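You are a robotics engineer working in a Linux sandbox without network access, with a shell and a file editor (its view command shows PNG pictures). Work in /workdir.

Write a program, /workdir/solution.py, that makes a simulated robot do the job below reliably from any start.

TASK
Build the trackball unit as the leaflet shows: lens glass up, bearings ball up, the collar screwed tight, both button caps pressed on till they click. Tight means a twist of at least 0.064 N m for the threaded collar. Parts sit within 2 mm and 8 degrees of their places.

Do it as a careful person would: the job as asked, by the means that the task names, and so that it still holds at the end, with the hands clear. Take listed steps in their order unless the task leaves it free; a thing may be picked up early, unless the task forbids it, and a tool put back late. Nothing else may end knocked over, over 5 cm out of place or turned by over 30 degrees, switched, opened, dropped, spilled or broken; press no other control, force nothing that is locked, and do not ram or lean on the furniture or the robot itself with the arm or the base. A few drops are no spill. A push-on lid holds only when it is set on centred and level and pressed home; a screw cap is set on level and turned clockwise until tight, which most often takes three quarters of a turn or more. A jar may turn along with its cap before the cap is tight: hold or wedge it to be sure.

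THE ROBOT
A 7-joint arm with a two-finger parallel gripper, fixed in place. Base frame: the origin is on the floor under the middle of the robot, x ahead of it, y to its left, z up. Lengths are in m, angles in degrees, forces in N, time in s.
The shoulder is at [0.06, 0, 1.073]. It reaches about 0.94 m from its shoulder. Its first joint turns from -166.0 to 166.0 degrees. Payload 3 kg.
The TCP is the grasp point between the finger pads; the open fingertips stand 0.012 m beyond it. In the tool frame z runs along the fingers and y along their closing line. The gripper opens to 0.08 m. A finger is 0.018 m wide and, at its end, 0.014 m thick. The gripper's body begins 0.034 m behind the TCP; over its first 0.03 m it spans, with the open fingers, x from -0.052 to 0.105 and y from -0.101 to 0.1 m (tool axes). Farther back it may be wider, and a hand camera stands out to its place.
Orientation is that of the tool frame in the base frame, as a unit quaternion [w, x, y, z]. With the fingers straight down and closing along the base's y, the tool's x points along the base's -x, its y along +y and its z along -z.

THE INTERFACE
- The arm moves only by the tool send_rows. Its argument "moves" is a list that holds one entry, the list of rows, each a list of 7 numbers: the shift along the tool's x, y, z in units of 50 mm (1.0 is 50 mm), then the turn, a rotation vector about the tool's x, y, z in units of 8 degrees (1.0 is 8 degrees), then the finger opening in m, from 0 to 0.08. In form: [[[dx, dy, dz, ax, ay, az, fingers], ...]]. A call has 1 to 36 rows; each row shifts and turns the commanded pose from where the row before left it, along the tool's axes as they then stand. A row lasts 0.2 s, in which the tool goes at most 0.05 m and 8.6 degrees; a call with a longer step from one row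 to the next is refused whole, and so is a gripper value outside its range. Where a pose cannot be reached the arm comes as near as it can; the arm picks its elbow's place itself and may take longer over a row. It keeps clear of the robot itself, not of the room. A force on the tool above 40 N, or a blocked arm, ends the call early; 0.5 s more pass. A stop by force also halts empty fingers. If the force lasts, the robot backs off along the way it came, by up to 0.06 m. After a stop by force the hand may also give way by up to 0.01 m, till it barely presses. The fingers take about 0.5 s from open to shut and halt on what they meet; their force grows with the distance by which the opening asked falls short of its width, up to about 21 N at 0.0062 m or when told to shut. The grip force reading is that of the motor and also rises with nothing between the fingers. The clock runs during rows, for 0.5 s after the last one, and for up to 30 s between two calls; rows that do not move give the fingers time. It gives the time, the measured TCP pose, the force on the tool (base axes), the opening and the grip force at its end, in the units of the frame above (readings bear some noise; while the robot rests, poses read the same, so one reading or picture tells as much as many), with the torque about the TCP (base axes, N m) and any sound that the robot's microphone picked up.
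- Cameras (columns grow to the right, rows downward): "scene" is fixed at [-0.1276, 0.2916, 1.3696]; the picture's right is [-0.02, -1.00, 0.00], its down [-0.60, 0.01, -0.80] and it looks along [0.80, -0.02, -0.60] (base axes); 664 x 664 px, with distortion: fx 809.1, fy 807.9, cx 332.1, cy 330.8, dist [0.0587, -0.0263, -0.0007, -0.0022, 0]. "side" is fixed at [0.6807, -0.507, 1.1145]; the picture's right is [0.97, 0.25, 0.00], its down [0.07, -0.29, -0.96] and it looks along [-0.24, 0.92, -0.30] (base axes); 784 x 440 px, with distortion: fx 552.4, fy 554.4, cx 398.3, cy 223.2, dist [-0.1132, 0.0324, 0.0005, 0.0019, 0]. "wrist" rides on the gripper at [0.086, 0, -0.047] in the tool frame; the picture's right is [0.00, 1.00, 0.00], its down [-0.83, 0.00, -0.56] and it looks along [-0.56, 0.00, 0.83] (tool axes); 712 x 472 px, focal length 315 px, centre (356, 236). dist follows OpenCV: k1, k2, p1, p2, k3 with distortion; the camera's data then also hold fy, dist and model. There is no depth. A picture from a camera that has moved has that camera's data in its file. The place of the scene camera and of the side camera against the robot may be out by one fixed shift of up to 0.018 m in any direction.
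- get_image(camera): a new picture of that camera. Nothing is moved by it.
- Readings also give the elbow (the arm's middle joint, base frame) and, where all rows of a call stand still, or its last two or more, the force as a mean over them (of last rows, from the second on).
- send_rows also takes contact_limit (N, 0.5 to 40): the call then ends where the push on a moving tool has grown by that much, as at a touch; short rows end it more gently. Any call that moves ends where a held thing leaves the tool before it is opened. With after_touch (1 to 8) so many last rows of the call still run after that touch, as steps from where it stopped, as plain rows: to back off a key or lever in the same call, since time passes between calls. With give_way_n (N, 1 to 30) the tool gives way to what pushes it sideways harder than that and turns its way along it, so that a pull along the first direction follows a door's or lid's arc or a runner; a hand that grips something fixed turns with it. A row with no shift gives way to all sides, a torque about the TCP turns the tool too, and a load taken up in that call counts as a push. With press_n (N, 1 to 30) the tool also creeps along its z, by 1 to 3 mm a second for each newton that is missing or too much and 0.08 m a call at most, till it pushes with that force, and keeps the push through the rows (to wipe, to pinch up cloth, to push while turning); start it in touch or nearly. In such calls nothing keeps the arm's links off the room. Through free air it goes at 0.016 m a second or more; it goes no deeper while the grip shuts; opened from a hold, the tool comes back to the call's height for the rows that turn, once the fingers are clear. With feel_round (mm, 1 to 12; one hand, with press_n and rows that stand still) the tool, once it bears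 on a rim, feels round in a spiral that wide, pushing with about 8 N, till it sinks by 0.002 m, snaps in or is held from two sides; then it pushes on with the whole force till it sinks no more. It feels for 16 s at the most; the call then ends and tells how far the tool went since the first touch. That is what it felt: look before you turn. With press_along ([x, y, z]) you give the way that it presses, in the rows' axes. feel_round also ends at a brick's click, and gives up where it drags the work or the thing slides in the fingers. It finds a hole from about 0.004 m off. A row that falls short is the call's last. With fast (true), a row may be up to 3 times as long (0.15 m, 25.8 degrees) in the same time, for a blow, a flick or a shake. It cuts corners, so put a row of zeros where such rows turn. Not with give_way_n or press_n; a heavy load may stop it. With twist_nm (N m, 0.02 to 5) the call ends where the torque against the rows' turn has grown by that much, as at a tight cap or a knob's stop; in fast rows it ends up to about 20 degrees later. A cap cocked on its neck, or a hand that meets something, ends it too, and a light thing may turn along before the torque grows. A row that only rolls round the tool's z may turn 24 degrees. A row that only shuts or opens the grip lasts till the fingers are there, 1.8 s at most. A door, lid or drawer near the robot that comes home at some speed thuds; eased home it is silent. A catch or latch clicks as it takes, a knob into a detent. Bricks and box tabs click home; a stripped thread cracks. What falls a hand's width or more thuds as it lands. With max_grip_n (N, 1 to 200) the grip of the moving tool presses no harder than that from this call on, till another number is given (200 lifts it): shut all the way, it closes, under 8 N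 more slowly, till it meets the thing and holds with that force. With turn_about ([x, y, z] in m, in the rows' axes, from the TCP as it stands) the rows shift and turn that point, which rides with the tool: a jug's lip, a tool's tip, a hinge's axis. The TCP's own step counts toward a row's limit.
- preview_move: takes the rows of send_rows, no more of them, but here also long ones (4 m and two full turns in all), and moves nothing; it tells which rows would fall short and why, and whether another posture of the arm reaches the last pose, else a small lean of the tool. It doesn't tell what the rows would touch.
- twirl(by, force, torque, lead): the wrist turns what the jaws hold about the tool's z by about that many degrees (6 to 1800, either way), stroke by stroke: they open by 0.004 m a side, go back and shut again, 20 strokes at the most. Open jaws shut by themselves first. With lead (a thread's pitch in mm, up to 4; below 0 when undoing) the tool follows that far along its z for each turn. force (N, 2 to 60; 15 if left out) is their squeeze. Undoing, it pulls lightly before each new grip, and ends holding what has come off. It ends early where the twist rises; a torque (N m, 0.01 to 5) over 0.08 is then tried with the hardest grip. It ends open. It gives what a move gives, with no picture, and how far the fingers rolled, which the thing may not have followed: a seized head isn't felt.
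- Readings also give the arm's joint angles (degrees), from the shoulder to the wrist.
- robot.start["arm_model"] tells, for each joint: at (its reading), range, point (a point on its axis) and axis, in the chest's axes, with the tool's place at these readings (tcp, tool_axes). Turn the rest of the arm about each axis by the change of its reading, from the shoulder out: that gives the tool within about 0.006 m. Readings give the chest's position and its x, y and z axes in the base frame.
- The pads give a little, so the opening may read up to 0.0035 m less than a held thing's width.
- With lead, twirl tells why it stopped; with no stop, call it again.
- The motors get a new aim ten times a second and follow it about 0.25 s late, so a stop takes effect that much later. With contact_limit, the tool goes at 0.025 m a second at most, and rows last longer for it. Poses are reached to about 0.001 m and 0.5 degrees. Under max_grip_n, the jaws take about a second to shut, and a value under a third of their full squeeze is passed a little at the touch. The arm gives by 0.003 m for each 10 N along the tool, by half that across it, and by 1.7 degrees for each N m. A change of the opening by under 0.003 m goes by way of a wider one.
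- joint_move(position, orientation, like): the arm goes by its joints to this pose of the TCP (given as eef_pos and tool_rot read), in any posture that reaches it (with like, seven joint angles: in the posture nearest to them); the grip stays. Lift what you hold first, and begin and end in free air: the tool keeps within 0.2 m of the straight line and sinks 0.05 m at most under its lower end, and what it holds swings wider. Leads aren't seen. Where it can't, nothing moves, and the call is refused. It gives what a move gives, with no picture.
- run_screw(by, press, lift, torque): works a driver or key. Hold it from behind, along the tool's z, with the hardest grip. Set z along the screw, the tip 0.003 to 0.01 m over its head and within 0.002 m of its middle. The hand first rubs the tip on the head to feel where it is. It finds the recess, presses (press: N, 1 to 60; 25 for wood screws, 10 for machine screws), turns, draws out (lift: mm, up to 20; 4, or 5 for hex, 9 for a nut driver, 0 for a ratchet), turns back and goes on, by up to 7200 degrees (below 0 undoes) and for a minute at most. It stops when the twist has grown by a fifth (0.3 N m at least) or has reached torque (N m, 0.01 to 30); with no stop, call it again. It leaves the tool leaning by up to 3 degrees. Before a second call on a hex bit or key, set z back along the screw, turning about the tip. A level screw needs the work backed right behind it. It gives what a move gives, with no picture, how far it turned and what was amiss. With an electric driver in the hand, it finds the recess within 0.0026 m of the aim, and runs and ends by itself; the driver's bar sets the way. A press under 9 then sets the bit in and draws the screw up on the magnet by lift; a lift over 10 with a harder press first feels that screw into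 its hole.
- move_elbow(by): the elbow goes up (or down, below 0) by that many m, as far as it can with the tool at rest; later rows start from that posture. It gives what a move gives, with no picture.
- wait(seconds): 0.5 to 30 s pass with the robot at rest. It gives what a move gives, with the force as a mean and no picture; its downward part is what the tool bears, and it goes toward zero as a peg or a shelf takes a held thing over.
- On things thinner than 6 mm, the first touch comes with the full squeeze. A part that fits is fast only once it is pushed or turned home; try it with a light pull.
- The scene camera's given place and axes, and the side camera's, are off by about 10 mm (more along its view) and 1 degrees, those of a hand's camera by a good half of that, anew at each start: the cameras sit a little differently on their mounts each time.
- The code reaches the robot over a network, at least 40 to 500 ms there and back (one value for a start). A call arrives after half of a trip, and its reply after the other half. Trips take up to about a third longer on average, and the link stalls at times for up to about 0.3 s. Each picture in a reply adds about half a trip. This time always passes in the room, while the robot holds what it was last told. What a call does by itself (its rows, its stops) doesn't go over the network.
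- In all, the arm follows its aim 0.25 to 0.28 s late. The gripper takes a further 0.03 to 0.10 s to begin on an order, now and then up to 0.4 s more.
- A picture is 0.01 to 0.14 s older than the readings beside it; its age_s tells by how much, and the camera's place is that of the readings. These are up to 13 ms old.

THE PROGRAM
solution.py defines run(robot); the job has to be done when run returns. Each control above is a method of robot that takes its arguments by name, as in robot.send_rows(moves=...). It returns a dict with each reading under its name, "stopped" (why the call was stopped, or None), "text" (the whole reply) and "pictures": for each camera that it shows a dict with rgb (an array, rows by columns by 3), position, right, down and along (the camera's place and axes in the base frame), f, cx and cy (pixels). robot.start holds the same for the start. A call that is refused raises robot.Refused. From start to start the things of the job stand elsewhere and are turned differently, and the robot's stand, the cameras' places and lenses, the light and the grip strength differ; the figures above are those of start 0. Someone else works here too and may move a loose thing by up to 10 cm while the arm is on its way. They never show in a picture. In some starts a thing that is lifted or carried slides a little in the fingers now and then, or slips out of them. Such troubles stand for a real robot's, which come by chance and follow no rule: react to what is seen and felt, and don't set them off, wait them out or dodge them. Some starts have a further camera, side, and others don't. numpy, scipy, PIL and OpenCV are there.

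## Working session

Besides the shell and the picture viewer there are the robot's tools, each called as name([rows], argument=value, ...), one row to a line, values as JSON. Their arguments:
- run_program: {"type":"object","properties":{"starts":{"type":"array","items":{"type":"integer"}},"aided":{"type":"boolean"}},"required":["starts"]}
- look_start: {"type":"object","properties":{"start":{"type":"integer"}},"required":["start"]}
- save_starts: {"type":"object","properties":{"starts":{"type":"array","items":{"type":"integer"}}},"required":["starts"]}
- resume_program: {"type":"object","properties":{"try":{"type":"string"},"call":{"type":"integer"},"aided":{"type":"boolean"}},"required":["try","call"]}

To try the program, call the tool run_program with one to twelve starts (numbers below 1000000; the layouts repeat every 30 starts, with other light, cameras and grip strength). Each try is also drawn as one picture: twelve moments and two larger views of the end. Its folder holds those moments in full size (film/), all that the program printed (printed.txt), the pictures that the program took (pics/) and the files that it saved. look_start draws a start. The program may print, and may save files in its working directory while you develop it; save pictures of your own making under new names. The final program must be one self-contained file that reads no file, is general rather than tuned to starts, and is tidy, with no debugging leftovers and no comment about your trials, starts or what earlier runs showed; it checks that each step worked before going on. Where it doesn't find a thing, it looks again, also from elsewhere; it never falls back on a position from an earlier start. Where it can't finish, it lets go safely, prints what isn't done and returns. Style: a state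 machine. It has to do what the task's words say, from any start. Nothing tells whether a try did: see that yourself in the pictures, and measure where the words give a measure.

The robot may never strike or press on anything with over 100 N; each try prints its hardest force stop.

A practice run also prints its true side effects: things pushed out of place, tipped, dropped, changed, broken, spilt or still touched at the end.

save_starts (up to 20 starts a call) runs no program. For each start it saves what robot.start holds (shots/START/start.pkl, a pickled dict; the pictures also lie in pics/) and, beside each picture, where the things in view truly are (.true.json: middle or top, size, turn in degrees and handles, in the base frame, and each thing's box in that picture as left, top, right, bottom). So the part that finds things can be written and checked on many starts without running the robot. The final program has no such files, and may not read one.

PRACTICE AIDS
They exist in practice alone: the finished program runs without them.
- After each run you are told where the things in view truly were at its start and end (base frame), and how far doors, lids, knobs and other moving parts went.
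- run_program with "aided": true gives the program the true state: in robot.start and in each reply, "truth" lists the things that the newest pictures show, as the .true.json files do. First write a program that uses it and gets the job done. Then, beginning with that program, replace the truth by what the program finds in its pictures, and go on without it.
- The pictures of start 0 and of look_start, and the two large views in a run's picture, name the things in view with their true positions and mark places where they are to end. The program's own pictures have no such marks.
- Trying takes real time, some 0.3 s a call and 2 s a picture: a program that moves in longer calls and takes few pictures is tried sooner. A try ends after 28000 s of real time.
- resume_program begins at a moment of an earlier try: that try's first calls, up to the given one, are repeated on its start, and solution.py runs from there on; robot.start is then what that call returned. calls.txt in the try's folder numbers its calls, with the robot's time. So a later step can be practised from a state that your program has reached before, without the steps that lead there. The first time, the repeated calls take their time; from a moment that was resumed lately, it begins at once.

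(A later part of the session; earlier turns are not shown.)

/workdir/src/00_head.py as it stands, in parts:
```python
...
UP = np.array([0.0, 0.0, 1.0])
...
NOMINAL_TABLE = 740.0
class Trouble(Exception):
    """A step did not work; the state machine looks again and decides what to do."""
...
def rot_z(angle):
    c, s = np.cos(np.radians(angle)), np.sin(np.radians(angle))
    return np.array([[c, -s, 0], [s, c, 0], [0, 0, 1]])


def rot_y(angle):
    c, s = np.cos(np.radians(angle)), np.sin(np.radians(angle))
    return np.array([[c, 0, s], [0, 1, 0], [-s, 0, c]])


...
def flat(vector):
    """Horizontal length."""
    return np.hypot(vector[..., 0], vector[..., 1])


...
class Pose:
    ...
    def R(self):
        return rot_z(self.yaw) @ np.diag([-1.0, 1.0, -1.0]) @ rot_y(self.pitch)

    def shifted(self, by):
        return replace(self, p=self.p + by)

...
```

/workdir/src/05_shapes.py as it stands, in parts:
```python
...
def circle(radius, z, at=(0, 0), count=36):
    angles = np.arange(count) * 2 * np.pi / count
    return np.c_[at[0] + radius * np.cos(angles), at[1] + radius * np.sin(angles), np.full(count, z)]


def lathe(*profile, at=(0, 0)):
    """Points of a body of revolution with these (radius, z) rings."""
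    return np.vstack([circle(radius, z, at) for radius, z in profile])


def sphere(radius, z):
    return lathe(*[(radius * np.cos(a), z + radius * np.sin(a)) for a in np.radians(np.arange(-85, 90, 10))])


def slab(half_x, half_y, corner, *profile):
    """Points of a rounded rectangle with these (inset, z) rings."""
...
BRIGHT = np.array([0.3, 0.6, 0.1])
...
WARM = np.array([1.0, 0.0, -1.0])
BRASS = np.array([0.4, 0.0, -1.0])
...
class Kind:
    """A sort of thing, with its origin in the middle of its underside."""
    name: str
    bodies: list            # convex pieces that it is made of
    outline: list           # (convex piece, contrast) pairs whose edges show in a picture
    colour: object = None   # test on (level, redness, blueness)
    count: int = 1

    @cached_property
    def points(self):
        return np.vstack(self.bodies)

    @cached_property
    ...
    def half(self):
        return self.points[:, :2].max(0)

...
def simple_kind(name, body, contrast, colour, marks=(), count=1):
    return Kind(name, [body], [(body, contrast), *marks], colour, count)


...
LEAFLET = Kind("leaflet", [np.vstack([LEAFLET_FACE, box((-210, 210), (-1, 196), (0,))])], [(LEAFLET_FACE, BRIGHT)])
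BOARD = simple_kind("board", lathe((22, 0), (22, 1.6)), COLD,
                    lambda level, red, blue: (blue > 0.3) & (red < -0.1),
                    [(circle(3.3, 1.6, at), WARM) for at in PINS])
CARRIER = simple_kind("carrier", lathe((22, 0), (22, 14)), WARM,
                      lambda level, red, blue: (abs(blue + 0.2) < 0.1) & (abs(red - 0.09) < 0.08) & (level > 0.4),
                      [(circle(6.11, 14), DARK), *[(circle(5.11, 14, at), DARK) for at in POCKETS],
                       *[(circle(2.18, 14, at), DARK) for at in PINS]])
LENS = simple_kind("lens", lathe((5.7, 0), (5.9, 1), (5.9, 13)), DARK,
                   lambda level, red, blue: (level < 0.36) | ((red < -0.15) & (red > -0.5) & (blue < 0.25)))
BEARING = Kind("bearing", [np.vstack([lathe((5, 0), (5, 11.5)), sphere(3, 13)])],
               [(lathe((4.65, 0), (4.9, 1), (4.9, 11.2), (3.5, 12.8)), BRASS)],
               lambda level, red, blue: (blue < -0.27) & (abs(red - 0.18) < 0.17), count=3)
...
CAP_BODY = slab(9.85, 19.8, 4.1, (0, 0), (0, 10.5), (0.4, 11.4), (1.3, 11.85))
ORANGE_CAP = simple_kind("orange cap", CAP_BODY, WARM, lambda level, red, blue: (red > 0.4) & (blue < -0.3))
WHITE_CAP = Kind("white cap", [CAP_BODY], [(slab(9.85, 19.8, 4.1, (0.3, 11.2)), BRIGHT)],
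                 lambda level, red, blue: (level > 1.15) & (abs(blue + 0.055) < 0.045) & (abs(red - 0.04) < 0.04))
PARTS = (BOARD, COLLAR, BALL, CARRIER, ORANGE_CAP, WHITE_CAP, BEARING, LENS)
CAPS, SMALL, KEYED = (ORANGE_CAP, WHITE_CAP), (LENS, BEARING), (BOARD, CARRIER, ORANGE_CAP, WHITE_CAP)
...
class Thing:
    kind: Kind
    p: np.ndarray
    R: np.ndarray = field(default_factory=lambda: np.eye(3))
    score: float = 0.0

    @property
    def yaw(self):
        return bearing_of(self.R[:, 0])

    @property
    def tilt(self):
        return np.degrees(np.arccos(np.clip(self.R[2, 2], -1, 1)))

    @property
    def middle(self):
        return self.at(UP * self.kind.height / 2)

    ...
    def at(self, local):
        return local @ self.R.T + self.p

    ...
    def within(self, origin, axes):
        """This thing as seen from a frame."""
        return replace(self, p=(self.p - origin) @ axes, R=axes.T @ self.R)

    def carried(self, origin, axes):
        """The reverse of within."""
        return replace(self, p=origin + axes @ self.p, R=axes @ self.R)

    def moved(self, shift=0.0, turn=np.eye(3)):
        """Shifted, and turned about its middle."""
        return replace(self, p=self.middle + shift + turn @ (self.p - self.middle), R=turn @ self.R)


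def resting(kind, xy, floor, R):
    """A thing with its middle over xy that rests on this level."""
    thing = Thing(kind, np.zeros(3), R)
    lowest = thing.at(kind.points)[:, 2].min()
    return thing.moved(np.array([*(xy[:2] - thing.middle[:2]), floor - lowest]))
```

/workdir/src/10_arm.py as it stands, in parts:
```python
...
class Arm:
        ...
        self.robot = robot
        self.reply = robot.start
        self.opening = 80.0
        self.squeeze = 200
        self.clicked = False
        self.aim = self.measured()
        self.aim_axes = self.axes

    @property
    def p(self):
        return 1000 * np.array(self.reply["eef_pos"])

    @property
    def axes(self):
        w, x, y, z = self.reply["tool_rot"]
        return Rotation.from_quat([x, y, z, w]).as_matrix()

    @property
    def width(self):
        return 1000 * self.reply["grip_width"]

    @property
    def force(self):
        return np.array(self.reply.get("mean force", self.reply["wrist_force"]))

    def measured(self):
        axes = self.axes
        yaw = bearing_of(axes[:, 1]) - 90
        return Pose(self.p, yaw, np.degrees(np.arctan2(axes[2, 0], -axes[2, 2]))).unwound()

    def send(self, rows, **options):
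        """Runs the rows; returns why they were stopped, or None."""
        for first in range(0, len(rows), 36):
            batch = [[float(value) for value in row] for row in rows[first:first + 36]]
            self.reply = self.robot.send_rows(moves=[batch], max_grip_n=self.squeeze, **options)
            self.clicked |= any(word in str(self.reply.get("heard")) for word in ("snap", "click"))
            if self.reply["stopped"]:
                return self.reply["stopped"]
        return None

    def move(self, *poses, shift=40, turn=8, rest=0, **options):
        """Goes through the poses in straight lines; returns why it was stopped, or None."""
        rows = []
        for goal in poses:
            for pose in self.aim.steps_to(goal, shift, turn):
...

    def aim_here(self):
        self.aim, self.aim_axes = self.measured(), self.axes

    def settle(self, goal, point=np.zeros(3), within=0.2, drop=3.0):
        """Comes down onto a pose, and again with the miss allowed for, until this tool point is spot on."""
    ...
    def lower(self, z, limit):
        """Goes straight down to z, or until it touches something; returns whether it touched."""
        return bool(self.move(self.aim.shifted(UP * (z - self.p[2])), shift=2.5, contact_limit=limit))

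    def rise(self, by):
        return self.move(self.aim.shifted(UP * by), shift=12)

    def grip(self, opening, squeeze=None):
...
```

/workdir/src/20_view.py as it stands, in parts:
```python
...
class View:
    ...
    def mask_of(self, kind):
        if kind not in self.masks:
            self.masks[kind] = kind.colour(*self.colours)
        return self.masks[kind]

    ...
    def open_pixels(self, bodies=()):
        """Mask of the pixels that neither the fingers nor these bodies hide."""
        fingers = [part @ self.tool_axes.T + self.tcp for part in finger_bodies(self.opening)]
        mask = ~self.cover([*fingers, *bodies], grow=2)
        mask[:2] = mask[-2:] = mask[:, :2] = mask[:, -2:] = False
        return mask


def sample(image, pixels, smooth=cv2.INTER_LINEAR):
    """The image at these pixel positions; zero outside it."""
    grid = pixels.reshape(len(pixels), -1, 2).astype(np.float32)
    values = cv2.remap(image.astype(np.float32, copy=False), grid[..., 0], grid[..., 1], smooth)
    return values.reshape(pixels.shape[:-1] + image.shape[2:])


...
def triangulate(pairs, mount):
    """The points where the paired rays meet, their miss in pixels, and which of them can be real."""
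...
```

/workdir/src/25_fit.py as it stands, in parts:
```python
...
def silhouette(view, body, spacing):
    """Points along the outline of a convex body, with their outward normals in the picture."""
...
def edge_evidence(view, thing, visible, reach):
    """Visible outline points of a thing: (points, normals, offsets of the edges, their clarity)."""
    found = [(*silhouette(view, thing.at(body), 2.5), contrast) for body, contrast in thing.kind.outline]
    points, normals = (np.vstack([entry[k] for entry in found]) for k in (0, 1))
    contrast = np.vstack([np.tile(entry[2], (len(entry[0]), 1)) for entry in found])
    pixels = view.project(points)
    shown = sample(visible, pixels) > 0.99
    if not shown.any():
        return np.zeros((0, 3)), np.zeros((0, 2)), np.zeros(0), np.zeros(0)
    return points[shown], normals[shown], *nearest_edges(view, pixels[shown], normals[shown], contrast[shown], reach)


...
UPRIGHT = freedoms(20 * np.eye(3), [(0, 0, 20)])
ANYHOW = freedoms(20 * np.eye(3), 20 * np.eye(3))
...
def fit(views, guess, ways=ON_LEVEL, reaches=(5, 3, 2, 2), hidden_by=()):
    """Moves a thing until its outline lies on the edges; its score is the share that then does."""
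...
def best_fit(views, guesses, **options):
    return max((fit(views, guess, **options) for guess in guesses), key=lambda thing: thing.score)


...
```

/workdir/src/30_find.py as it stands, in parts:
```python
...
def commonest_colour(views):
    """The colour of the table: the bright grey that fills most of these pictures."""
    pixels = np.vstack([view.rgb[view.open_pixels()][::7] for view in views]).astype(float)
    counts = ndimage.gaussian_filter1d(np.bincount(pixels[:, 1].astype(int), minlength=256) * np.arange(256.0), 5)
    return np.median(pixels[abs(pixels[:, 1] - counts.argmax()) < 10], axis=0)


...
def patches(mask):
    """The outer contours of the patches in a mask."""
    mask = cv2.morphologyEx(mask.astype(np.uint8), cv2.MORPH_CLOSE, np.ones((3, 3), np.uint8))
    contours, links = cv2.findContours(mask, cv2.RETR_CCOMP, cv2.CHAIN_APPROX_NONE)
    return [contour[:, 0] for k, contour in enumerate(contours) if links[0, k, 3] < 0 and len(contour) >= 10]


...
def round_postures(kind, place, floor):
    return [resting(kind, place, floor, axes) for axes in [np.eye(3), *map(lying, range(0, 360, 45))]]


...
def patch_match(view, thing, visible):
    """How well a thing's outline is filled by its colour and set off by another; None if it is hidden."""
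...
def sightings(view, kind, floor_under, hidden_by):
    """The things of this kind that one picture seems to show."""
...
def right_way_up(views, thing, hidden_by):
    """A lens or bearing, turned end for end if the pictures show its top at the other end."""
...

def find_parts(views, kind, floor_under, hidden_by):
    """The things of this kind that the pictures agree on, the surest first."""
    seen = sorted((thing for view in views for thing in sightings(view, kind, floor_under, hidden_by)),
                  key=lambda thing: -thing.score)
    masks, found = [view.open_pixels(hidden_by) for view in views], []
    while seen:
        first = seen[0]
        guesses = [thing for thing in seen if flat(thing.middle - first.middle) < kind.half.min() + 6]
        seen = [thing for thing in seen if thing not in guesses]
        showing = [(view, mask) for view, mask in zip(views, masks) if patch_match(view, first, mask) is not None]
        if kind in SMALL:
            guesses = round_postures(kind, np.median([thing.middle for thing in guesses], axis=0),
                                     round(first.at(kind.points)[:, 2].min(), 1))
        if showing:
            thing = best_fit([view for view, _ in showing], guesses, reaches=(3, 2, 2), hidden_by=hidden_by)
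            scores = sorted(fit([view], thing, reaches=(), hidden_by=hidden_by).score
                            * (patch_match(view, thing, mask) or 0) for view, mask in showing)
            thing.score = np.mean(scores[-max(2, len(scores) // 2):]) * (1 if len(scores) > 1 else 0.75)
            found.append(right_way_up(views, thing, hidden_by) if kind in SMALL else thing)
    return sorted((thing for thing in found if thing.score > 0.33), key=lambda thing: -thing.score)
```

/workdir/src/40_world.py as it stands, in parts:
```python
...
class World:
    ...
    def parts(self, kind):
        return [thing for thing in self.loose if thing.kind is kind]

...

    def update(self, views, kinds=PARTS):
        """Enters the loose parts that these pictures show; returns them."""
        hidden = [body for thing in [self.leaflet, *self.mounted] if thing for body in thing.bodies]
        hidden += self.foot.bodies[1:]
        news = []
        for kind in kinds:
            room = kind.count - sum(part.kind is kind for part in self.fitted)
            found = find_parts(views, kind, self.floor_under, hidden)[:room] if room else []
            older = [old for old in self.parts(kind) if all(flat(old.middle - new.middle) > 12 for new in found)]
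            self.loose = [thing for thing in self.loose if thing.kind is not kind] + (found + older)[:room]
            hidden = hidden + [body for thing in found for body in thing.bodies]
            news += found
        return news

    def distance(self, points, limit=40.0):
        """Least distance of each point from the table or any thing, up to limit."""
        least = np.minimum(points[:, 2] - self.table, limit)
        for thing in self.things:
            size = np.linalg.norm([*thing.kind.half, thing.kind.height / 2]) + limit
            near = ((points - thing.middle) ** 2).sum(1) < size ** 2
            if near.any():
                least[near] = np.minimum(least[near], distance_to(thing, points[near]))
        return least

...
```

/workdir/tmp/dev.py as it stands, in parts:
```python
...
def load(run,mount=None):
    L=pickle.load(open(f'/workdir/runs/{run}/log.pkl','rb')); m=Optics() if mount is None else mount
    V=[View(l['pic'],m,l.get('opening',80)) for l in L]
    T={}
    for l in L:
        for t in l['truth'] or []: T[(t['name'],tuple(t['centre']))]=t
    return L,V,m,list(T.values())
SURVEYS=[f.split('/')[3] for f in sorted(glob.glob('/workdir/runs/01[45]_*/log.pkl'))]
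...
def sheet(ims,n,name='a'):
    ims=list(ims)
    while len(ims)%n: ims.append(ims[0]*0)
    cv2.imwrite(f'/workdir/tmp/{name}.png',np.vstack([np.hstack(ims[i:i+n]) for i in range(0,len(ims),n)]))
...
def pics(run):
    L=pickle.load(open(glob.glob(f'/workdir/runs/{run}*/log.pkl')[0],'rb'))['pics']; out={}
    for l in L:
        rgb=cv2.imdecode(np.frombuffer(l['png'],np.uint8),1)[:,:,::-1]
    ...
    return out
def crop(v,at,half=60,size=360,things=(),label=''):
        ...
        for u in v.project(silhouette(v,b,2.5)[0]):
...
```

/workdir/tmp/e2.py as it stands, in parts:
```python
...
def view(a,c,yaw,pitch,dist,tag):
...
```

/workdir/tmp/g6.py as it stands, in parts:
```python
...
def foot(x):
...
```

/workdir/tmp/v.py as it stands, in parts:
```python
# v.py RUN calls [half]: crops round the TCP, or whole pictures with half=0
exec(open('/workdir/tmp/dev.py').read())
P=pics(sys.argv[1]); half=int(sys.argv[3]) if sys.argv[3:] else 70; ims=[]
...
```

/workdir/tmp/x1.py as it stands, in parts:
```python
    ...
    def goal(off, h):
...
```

View /workdir/tmp/a.png

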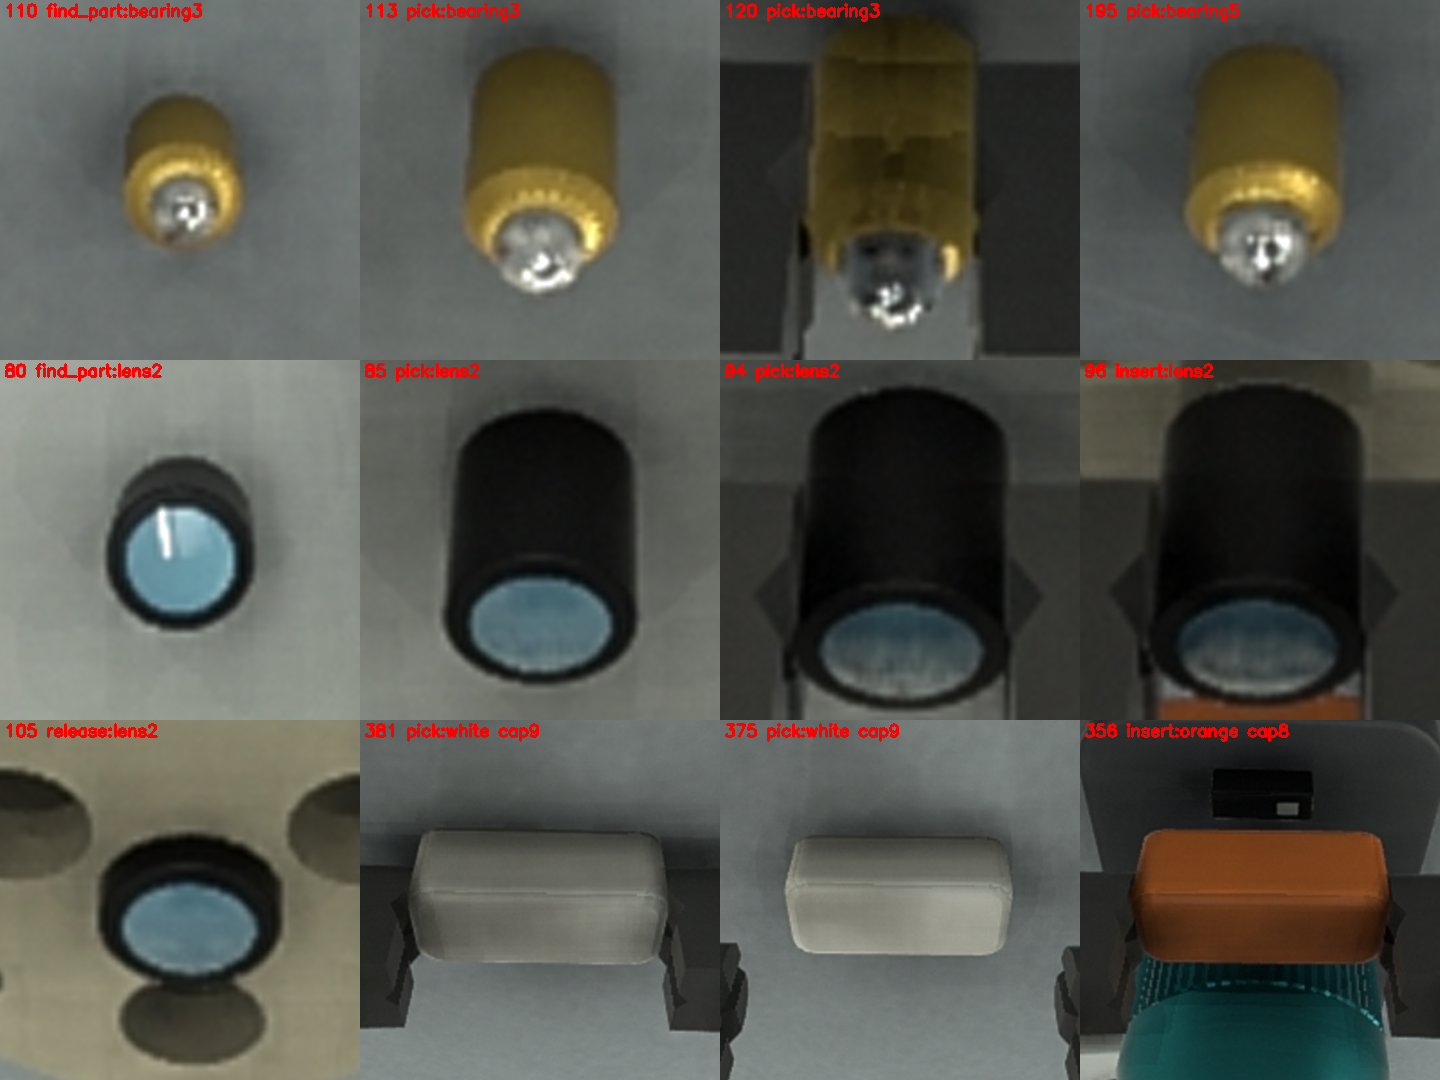

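```bash
cd /workdir; cat > tmp/t9.py <<'E'
exec(open('/workdir/tmp/dev.py').read())
P=pics('016')
def thing(v,kind):
    if v.load: return v.load.carried(v.tcp,v.tool_axes)
    return min(v.world.parts(kind),key=lambda t:flat(t.p-v.tcp))
def markfit(kind,calls,make,x0,contrast):
    obs=[]
    for c in calls:
        v=P[c]; t=thing(v,kind)
        if c in (120,94,162,200): t=t.moved(v.tool_axes[:,1]*((v.tcp-t.middle)@v.tool_axes[:,1]))
        obs.append((v,fit([v],t)))
    def cost(x):
        k=Kind('m',kind.bodies,[(make(x),contrast)]); s=0
        for v,t in obs:
            _,_,o,cl=edge_evidence(v,replace(t,kind=k),v.open_pixels(),2); s+=(cl*np.exp(-(o/0.7)**2)).mean()
        return -s/len(obs)
    from scipy.optimize import minimize
    r=minimize(cost,x0,method='Nelder-Mead',options=dict(initial_simplex=np.vstack([x0,x0+0.3*np.eye(len(x0))]),xatol=.02,fatol=.002)); print(kind.name,r.x,-r.fun)
markfit(LENS,[80,82,85,94,96],lambda x:circle(x[0],x[1]),np.array([4.4,13.2]),BRIGHT)
def cap(x): s=sphere(x[0],x[1]); return np.vstack([s[s[:,2]>x[2]+.1],circle(np.sqrt(max(x[0]**2-(x[2]-x[1])**2,1)),x[2])])
markfit(BEARING,[108,110,113,120,122,156,162,164,195,200,202],cap,np.array([3,13,13.2]),-WARM)
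for name,out in (('old',WHITE_CAP.outline),('w2',[(CAP_BODY,2*WARM)]),('w4',[(CAP_BODY,4*WARM)]),('w4b',[(CAP_BODY,4*WARM+0.5*BRIGHT)]),('w3b',[(CAP_BODY,3*WARM+BRIGHT)]),('gb',[(CAP_BODY,np.array([2.5,2,-4.2]))])):
    k=Kind('w',[CAP_BODY],out); print(name,end=' ')
    for c in (369,371,375,381):
        v=P[c]; t=fit([v],replace(thing(v,WHITE_CAP),kind=k)); print(t.p[:2],round(t.yaw,1),round(t.score,2),end=' | ')
    print(t.within(v.tcp,v.tool_axes).p)
E
python3 tmp/t9.py
```

```text
lens [ 4.27 13.03] 0.8964111445722003
bearing [ 2.86 12.33 12.42] 0.5196726474409499
old [759.07  97.74] 120.3 0.84 | [759.34  98.16] 120.5 0.81 | [758.67  98.75] 121.5 0.6 | [758.89  97.35] 122.3 0.47 | [-1.5  -0.4  16.47]
w2 [758.97  97.97] 120.5 0.86 | [758.91  97.94] 120.5 0.74 | [758.73  98.47] 119.9 0.64 | [758.93  97.62] 121.0 0.59 | [-1.29 -0.22 16.48]
w4 [758.97  97.97] 120.5 0.86 | [758.91  97.94] 120.5 0.74 | [758.73  98.47] 119.9 0.64 | [758.93  97.62] 121.0 0.59 | [-1.29 -0.22 16.48]
w4b [758.96  97.98] 120.4 0.85 | [758.56  97.74] 120.5 0.7 | [758.74  98.42] 119.6 0.63 | [758.94  97.58] 120.9 0.6 | [-1.32 -0.24 16.48]
w3b [758.96  97.98] 120.4 0.84 | [758.41  97.66] 120.5 0.71 | [758.76  98.39] 119.4 0.62 | [758.91  97.54] 120.8 0.61 | [-1.34 -0.28 16.48]
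gb [758.96  97.98] 120.4 0.85 | [758.64  97.79] 120.5 0.7 | [758.73  98.45] 119.7 0.63 | [758.94  97.59] 120.9 0.6 | [-1.31 -0.23 16.48]
```

```bash
cd /workdir; cat > tmp/t9.py <<'E'
exec(open('/workdir/tmp/dev.py').read())
P=pics('016')
def thing(v,kind):
    if v.load: return v.load.carried(v.tcp,v.tool_axes)
    return min(v.world.parts(kind),key=lambda t:flat(t.p-v.tcp))
s=sphere(2.95,12.9); top=np.vstack([s[s[:,2]>13.1],circle(2.95,13)])
K=Kind('b',BEARING.bodies,[BEARING.outline[0],(top,-WARM)]); ims=[]
for c in (108,110,113,120,122,156,162,195):
    v=P[c]; t=fit([v],thing(v,BEARING)); ims.append(crop(v,t.middle,34,things=[replace(t,kind=K)],label=str(c)))
sheet(ims,4); print(P[120].world.table,P[120].optics.mount)
E
python3 tmp/t9.py
```

```text
740.4749502143353 [ 2.48  0.74  3.88 -0.19  0.15 -0.64]
```

View /workdir/tmp/a.png

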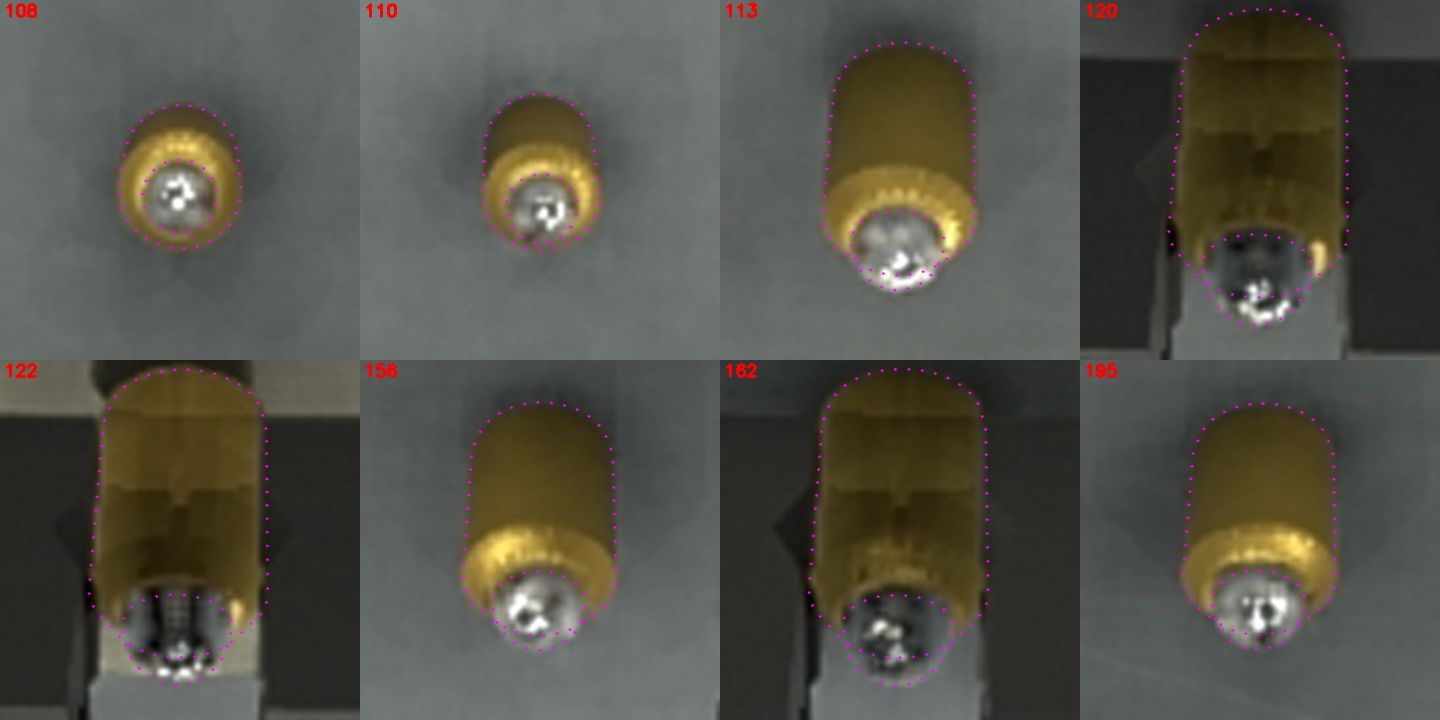

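```bash
cd /workdir; python3 - <<'E'
def sub(p,a,b):
    s=open(p).read(); assert s.count(a)==1,(p,a,s.count(a)); open(p,'w').write(s.replace(a,b))
p='src/05_shapes.py'
sub(p,"""((red < -0.15) & (red > -0.5) & (blue < 0.25)))
""","""((red < -0.15) & (red > -0.5) & (blue < 0.25)),
                   [(circle(4.27, 13), BRIGHT)])
""")
sub(p,"""(3.5, 12.8)), BRASS)],""","""(3.5, 12.8)), BRASS),
                (lathe((2.95, 12.55), (2.7, 13.9), (1.9, 15), (0.7, 15.6)), -WARM)],""")
sub(p,"""WHITE_CAP = Kind("white cap", [CAP_BODY], [(slab(9.85, 19.8, 4.1, (0.3, 11.2)), BRIGHT)],
                 lambda""","""WHITE_CAP = simple_kind("white cap", CAP_BODY, 4 * WARM + 0.3 * BRIGHT,
                        lambda""")
sub(p,"# (convex piece, contrast) pairs whose edges show in a picture","# (convex piece, contrast) pairs whose edges show: the body, then marks on top")
sub(p,"""    score: float = 0.0

""","""    score: float = 0.0
    sunk: float = -np.inf   # level below which it is out of sight

""")
p='src/25_fit.py'
sub(p,"""    found = [(*silhouette(view, thing.at(body), 2.5), contrast) for body, contrast in thing.kind.outline]
""","""    top_shows = (view.given_place - thing.middle) @ thing.R[:, 2] > 10
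    found = [(*silhouette(view, thing.at(body), 2.5), contrast)
             for body, contrast in thing.kind.outline[:None if top_shows else 1]]
""")
sub(p,"shown = sample(visible, pixels) > 0.99","shown = (sample(visible, pixels) > 0.99) & (points[:, 2] > thing.sunk)")
E
python3 tmp/t4.py 0 9
```

```text
014_start31 leaf [0. 0.] 0.0 0.0 foo:1.8/73/y0 tra:2.4/58/y-0 boa:0.8/89/y-0 col:1.2/88 bal:1.3/87 car:0.3/81/y-0 ora:1.4/75/y-1 whi:0.8/48/y1 bea:0.4/81 bea:0.9/78 bea:1.2/73 len:0.8/89/TILT90,57vs90 17.0 83
014_start32 leaf [0.4 0.5] -0.0 0.75 foo:0.7/60/y-1 tra:1.7/48/y-0 boa:0.5/97/y-0 col:0.6/80 bal:0.2/76 car:0.3/83/y-0 ora:1.1/60/y1 whi:0.9/69/y-0 bea:1.0/80 bea:0.8/71 bea:0.8/70 len:0.7/94 13.7 247
015_start30 leaf [ 0.4 -0.6] 0.1 0.75 foo:0.6/74/y-0 tra:1.5/39/y0 boa:0.9/93/y0 col:0.4/97 bal:0.5/70 car:0.4/91/y0 ora:1.2/78/y-0 whi:0.6/56/y1 bea:0.4/71 bea:0.3/71 bea:0.7/63 len:0.5/92 12.4 285
015_start33 leaf [-1.4 -0.2] 0.0 0.63 foo:0.2/58/y0 tra:2.1/56/y0 boa:0.5/96/y0 col:0.9/88 bal:0.6/74 car:0.3/81/y-0 ora:1.2/55/y0 whi:1.3/46/y0 bea:0.6/78 bea:0.8/76 bea:0.3/73 len:0.8/92 11.9 223
015_start34 leaf [ 0.1 -0.1] 0.0 0.51 foo:0.4/58/y0 tra:1.1/49/y0 boa:0.6/91/y0 col:0.5/81 bal:1.0/80 car:0.4/84/y-0 ora:1.1/82/y-0 whi:0.8/49/y-2 bea:0.5/78 bea:0.6/72 bea:1.0/62 len:0.6/86 14.3 304
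015_start35 leaf [ 0.6 -1.1] 0.1 0.55 foo:0.2/57/y-0 tra:0.3/48/y0 boa:0.6/93/y0 col:0.6/91 bal:0.3/79 car:0.6/82/y0 ora:1.3/75/y0 whi:0.6/69/y-0 bea:0.5/65 bea:0.4/61 bea:0.2/61 len:0.7/93 13.3 199
015_start36 leaf [0.4 0.2] -0.1 0.72 foo:0.0/73/y0 tra:2.1/51/y-0 boa:0.4/96/y0 col:0.4/94 bal:0.6/88 car:0.6/89/y0 ora:0.9/67/y-1 whi:0.1/54/y-2 bea:0.2/75 bea:0.8/73 bea:0.6/73 len:0.8/97 14.1 230
015_start41 leaf [-0.2 -0.2] 0.0 0.81 foo:0.9/86/y-0 tra:2.8/42/y-0 boa:0.7/85/y0 col:0.6/86 bal:0.6/86 car:0.4/76/y0 ora:1.1/63/y-0 whi:1.0/62/y0 bea:0.5/80 bea:1.0/76 bea:0.7/70 len:0.6/90 15.0 241
015_start43 leaf [ 0.7 -0.5] -0.0 0.84 foo:0.7/79/y0 tra:2.7/45/y-0 boa:0.6/85/y0 col:1.1/92 bal:0.8/80 car:0.8/83/y-0 ora:1.2/78/y-0 whi:0.7/54/y1 bea:0.9/71 bea:0.7/71 bea:0.4/69 len:0.2/94 17.8 169
```

```bash
cd /workdir; cat > tmp/t9.py <<'E'
exec(open('/workdir/tmp/dev.py').read())
M=pickle.load(open('/workdir/tmp/mounts.pkl','rb'))
top=slab(9.85, 19.8, 4.1, (0.3, 11.2))
O={'chroma':WHITE_CAP.outline,'mix':[(CAP_BODY,4*WARM+BRIGHT)],'both':[(CAP_BODY,4*WARM+.3*BRIGHT),(top,BRIGHT)],'old':[(top,BRIGHT)]}
ims=[]
for r in SURVEYS:
    L,V,o,T=load(r); o.mount[:],P=M[r]; o.table_colour=commonest_colour(V[3:]); w=World(); print(r,end=' ')
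    tl=[t for t in T if t['name']=='leaflet'][0]; lf=Thing(LEAFLET,np.r_[np.array(tl['centre'][:2])*1000,740]-rot_z(tl['yaw'])@[0,96.5,0],rot_z(tl['yaw']))
    for n,out in O.items():
        WHITE_CAP.outline=out; F=find_parts(V,WHITE_CAP,lambda *a:740,lf.bodies)
        print(n,[(round(min(flat(t.p-np.array(x['centre'])*1000) for x in T if 'cap' in x['name']),1),round(t.score,2)) for t in F],end=' ')
    print()
E
python3 tmp/t9.py | sed 's/np.float64//g'
```

```text
014_start31 chroma [((0.8), (0.48))] mix [((0.8), (0.45))] both [((1.0), (0.64))] old [((1.0), (0.87))] 
014_start32 chroma [((0.9), (0.69))] mix [((0.9), (0.68))] both [((0.9), (0.76))] old [((1.1), (0.83))] 
015_start30 chroma [((0.6), (0.56)), ((195.5), (0.36))] mix [((0.5), (0.5)), ((195.6), (0.36))] both [((0.7), (0.68)), ((195.5), (0.34))] old [((0.7), (0.83))] 
015_start33 chroma [((1.3), (0.46))] mix [((1.3), (0.45))] both [((1.3), (0.66))] old [((1.3), (0.9))] 
015_start34 chroma [((0.8), (0.49))] mix [((1.1), (0.43))] both [((0.2), (0.62))] old [((0.2), (0.79))] 
015_start35 chroma [((0.6), (0.69))] mix [((0.6), (0.66))] both [((0.6), (0.78))] old [((0.6), (0.89))] 
015_start36 chroma [((0.1), (0.54))] mix [((0.1), (0.5))] both [((0.5), (0.69))] old [((0.6), (0.89))] 
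015_start41 chroma [((1.0), (0.62))] mix [((1.0), (0.6))] both [((1.1), (0.7))] old [((1.3), (0.78))] 
015_start43 chroma [((0.7), (0.54))] mix [((0.6), (0.5))] both [((0.9), (0.68))] old [((1.0), (0.91))] 
```

```bash
cd /workdir; ls src; grep -n "WHITE_CAP = " -A2 src/05_shapes.py; grep -n "sunk" src/*.py; grep -n "def settle" -A14 src/10_arm.py
```

```text
00_head.py
05_shapes.py
10_arm.py
20_view.py
25_fit.py
30_find.py
40_world.py
50_plan.py
60_hand.py
70_task.py
dev_survey.py
dev_tail.py
120:WHITE_CAP = simple_kind("white cap", CAP_BODY, 4 * WARM + 0.3 * BRIGHT,
121-                        lambda level, red, blue: (level > 1.15) & (abs(blue + 0.055) < 0.045) & (abs(red - 0.04) < 0.04))
122-PARTS = (BOARD, COLLAR, BALL, CARRIER, ORANGE_CAP, WHITE_CAP, BEARING, LENS)
src/05_shapes.py:132:    sunk: float = -np.inf   # level below which it is out of sight
src/25_fit.py:45:    shown = (sample(visible, pixels) > 0.99) & (points[:, 2] > thing.sunk)
64:    def settle(self, goal, point=np.zeros(3), within=0.2, drop=3.0):
65-        """Comes down onto a pose, and again with the miss allowed for, until this tool point is spot on."""
66-        miss = np.zeros(3)
67-        for _ in range(5):
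68-            aim = goal.shifted(-miss)
69-            if self.move(aim.shifted(drop * UP), aim, rest=1):
70-                raise Trouble("the hand was stopped")
71-            error = self.p + self.axes @ point - goal.p - goal.R @ point
72-            if flat(error) < within and abs(error[2]) < 0.6:
73-                return
74-            miss += 0.8 * error
75-
76-    def lower(self, z, limit):
77-        """Goes straight down to z, or until it touches something; returns whether it touched."""
78-        return bool(self.move(self.aim.shifted(UP * (z - self.p[2])), shift=2.5, contact_limit=limit))
```

```bash
cd /workdir; cat > tmp/sub.py <<'E'
def sub(p,a,b):
    p='/workdir/src/'+p; s=open(p).read(); assert s.count(a)==1,(p,a,s.count(a)); open(p,'w').write(s.replace(a,b))
def between(p,a,b,new):
    p='/workdir/src/'+p; s=open(p).read(); i=s.index(a); j=s.index(b,i+1) if b else len(s); open(p,'w').write(s[:i]+new+s[j:])
E
python3 - <<'E'
exec(open('/workdir/tmp/sub.py').read())
sub('05_shapes.py',"""abs(red - 0.04) < 0.04))
""","""abs(red - 0.04) < 0.04),
                        [(slab(9.85, 19.8, 4.1, (0.3, 11.2)), BRIGHT)])
""")
sub('05_shapes.py',"""    @property
    def bodies(self):
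""","""    @property
    def bottom(self):
        return self.at(self.kind.points)[:, 2].min()

    @property
    def top(self):
        return self.at(self.kind.points)[:, 2].max()

    @property
    def bodies(self):
""")
sub('05_shapes.py',"""    lowest = thing.at(kind.points)[:, 2].min()
    return thing.moved(np.array([*(xy[:2] - thing.middle[:2]), floor - lowest]))""","""    return thing.moved(np.array([*(xy[:2] - thing.middle[:2]), floor - thing.bottom]))""")
between('10_arm.py','    def settle(','    def lower(','''    def settle(self, goal, within):
        """Comes down onto a pose, and again with the miss allowed for, until it is hit closely."""
        miss = np.zeros(3)
        for _ in range(5):
            self.glide(goal.shifted(2.5 * UP - miss), goal.shifted(-miss), rest=1)
            if flat(self.p - goal.p) < within:
                return
            miss += 0.7 * (self.p - goal.p)

''')
sub('10_arm.py','''    def aim_here(self):''','''    def glide(self, *poses, **options):
        """A move that should meet nothing."""
        stopped = self.move(*poses, **options)
        if stopped:
            raise Trouble(stopped)

    def roll(self, angle, pace, **options):
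        """Turns about the tool's own axis, clockwise as seen from above; returns why it was stopped, or None."""
        count = int(np.ceil(abs(angle) / pace))
        stopped = self.send([[0, 0, 0, 0, 0, angle / count / 8, self.opening / 1000]] * count, **options) if count else None
        self.aim_here()
        return stopped

    def aim_here(self):''')
sub('10_arm.py','''    def rise(self, by):
        return self.move(self.aim.shifted(UP * by), shift=12)
''','''    def rise_to(self, z):
        self.glide(self.aim.shifted(UP * max(0, z - self.p[2])), shift=8, rest=2)
''')
sub('10_arm.py','''    def measured(self):''','''    @property
    def twist(self):
        """The torque against a clockwise turn, in N m."""
        return self.reply["wrist_torque"][2]

    def measured(self):''')
# finding
sub('30_find.py',"round(first.at(kind.points)[:, 2].min(), 1))","first.bottom)")
between('30_find.py','def find_parts(',None,'''def agreement(views, thing, hidden_by):
    """How well the better half of the pictures show a thing; None if none has it in sight."""
    matches = [(view, patch_match(view, thing, view.open_pixels(hidden_by))) for view in views]
    scores = sorted(match * fit([view], thing, reaches=(), hidden_by=hidden_by).score
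                    for view, match in matches if match is not None)
    return np.mean(scores[-max(2, len(scores) // 2):]) * (1 if len(scores) > 1 else 0.75) if scores else None


def find_parts(views, kind, floor_under, hidden_by):
    """The things of this kind that the pictures agree on, the surest first."""
    seen = sorted((thing for view in views for thing in sightings(view, kind, floor_under, hidden_by)),
                  key=lambda thing: -thing.score)
    masks, found = [view.open_pixels(hidden_by) for view in views], []
    while seen:
        first = seen[0]
        guesses = [thing for thing in seen if flat(thing.middle - first.middle) < kind.half.min() + 6]
        seen = [thing for thing in seen if thing not in guesses]
        showing = [view for view, mask in zip(views, masks) if patch_match(view, first, mask) is not None]
        if kind in SMALL:
            guesses = round_postures(kind, np.median([thing.middle for thing in guesses], axis=0), first.bottom)
        if showing:
            thing = best_fit(showing, guesses, reaches=(3, 2, 2), hidden_by=hidden_by)
            thing.score = agreement(showing, thing, hidden_by) or 0
            found.append(right_way_up(views, thing, hidden_by) if kind in SMALL else thing)
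    return sorted((thing for thing in found if thing.score > 0.33), key=lambda thing: -thing.score)


def find_tumbled(views, kind, hidden_by):
    """A thing of this kind at any height and in any posture, or None; for parts that have fallen."""
    centres = []
    for view in views:
        found = patches(view.mask_of(kind) & view.open_pixels(hidden_by))
        centres.append([cv2.minAreaRect(patch)[0] for patch in sorted(found, key=len)[-4:]])
    pairs = [(views[i], views[j], np.array([a]), np.array([b])) for i, j in itertools.combinations(range(len(views)), 2)
             for a in centres[i] for b in centres[j]]
    if not pairs:
        return None
    points, misses, _ = triangulate(pairs, None)
    points = points[(abs(misses) < 12) & (abs(points[:, 2] - NOMINAL_TABLE - 40) < 42)]
    masks = [view.open_pixels(hidden_by) for view in views]
    leans = [(0, 0), (0, 180), *itertools.product(range(0, 360, 45), (25, 55, 90))]
    spins = {BOARD: range(0, 360, 20), CARRIER: range(0, 360, 20)}.get(kind, range(0, 180, 30) if kind in CAPS else (0,))

    def filled(thing):
        return sum(patch_match(view, thing, mask) or 0 for view, mask in zip(views, masks))

    def placed(point, axes):
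        return Thing(kind, point - axes[:, 2] * kind.height / 2, axes)

    best = None
    for point in sorted(points, key=lambda point: -filled(placed(point, np.eye(3))))[:2]:
        guesses = [placed(point, rot_z(heading) @ rot_y(lean) @ rot_z(spin)) for heading, lean in leans for spin in spins]
        guesses = sorted(guesses, key=lambda guess: -fit(views, guess, UPRIGHT, (6,), hidden_by).score)[:8]
        thing = best_fit(views, guesses, ways=ANYHOW, reaches=(8, 5, 3, 2, 2), hidden_by=hidden_by)
        thing.score = agreement(views, thing, hidden_by) or 0
        if thing.score > (best.score if best else 0.33):
            best = thing
    return right_way_up(views, best, hidden_by) if best and kind in SMALL else best
''')
between('40_world.py','    def update(','    def distance(','''    @property
    def screens(self):
        """The bodies behind which loose parts may hide."""
        return [body for thing in [self.leaflet, *self.mounted] for body in thing.bodies] + self.foot.bodies[1:]

    def missing(self, kind):
        return kind.count - sum(part.kind is kind for part in self.fitted + self.loose)

    def update(self, views):
        """Enters the loose parts that these pictures show and strikes those that are gone; returns the seen ones."""
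        hidden, seen = self.screens, []
        for kind in PARTS:
            known = self.parts(kind)
            room = self.missing(kind) + len(known)
            found = find_parts(views, kind, self.floor_under, hidden) if room else []
            ranked = [(new.score + any(flat(old.middle - new.middle) < 12 for old in known), new) for new in found]
            for old in known:
                matches = [patch_match(view, old, view.open_pixels(hidden)) for view in views]
                matches = [match for match in matches if match is not None]
                gone = len(matches) > 1 and max(matches) < 0.15
                if not gone and all(flat(old.middle - new.middle) >= 12 for new in found):
                    ranked.append((0.5, old))
            kept = [thing for _, thing in sorted(ranked, key=lambda entry: -entry[0])[:room]]
            self.loose = [thing for thing in self.loose if thing.kind is not kind] + kept
            seen += [thing for thing in kept if thing in found]
            hidden = hidden + [body for thing in kept if thing in found for body in thing.bodies]
        return seen

''')
E
grep -n "def triangulate" -A16 src/20_view.py | head -5
```

```text
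119:def triangulate(pairs, mount):
120-    """The points where the paired rays meet, their miss in pixels, and which of them can be real."""
121-    points, misses, real = [], [], []
122-    for first, second, pixels_a, pixels_b in pairs:
123-        (from_a, a), (from_b, b) = first.rays(pixels_a, mount), second.rays(pixels_b, mount)
```

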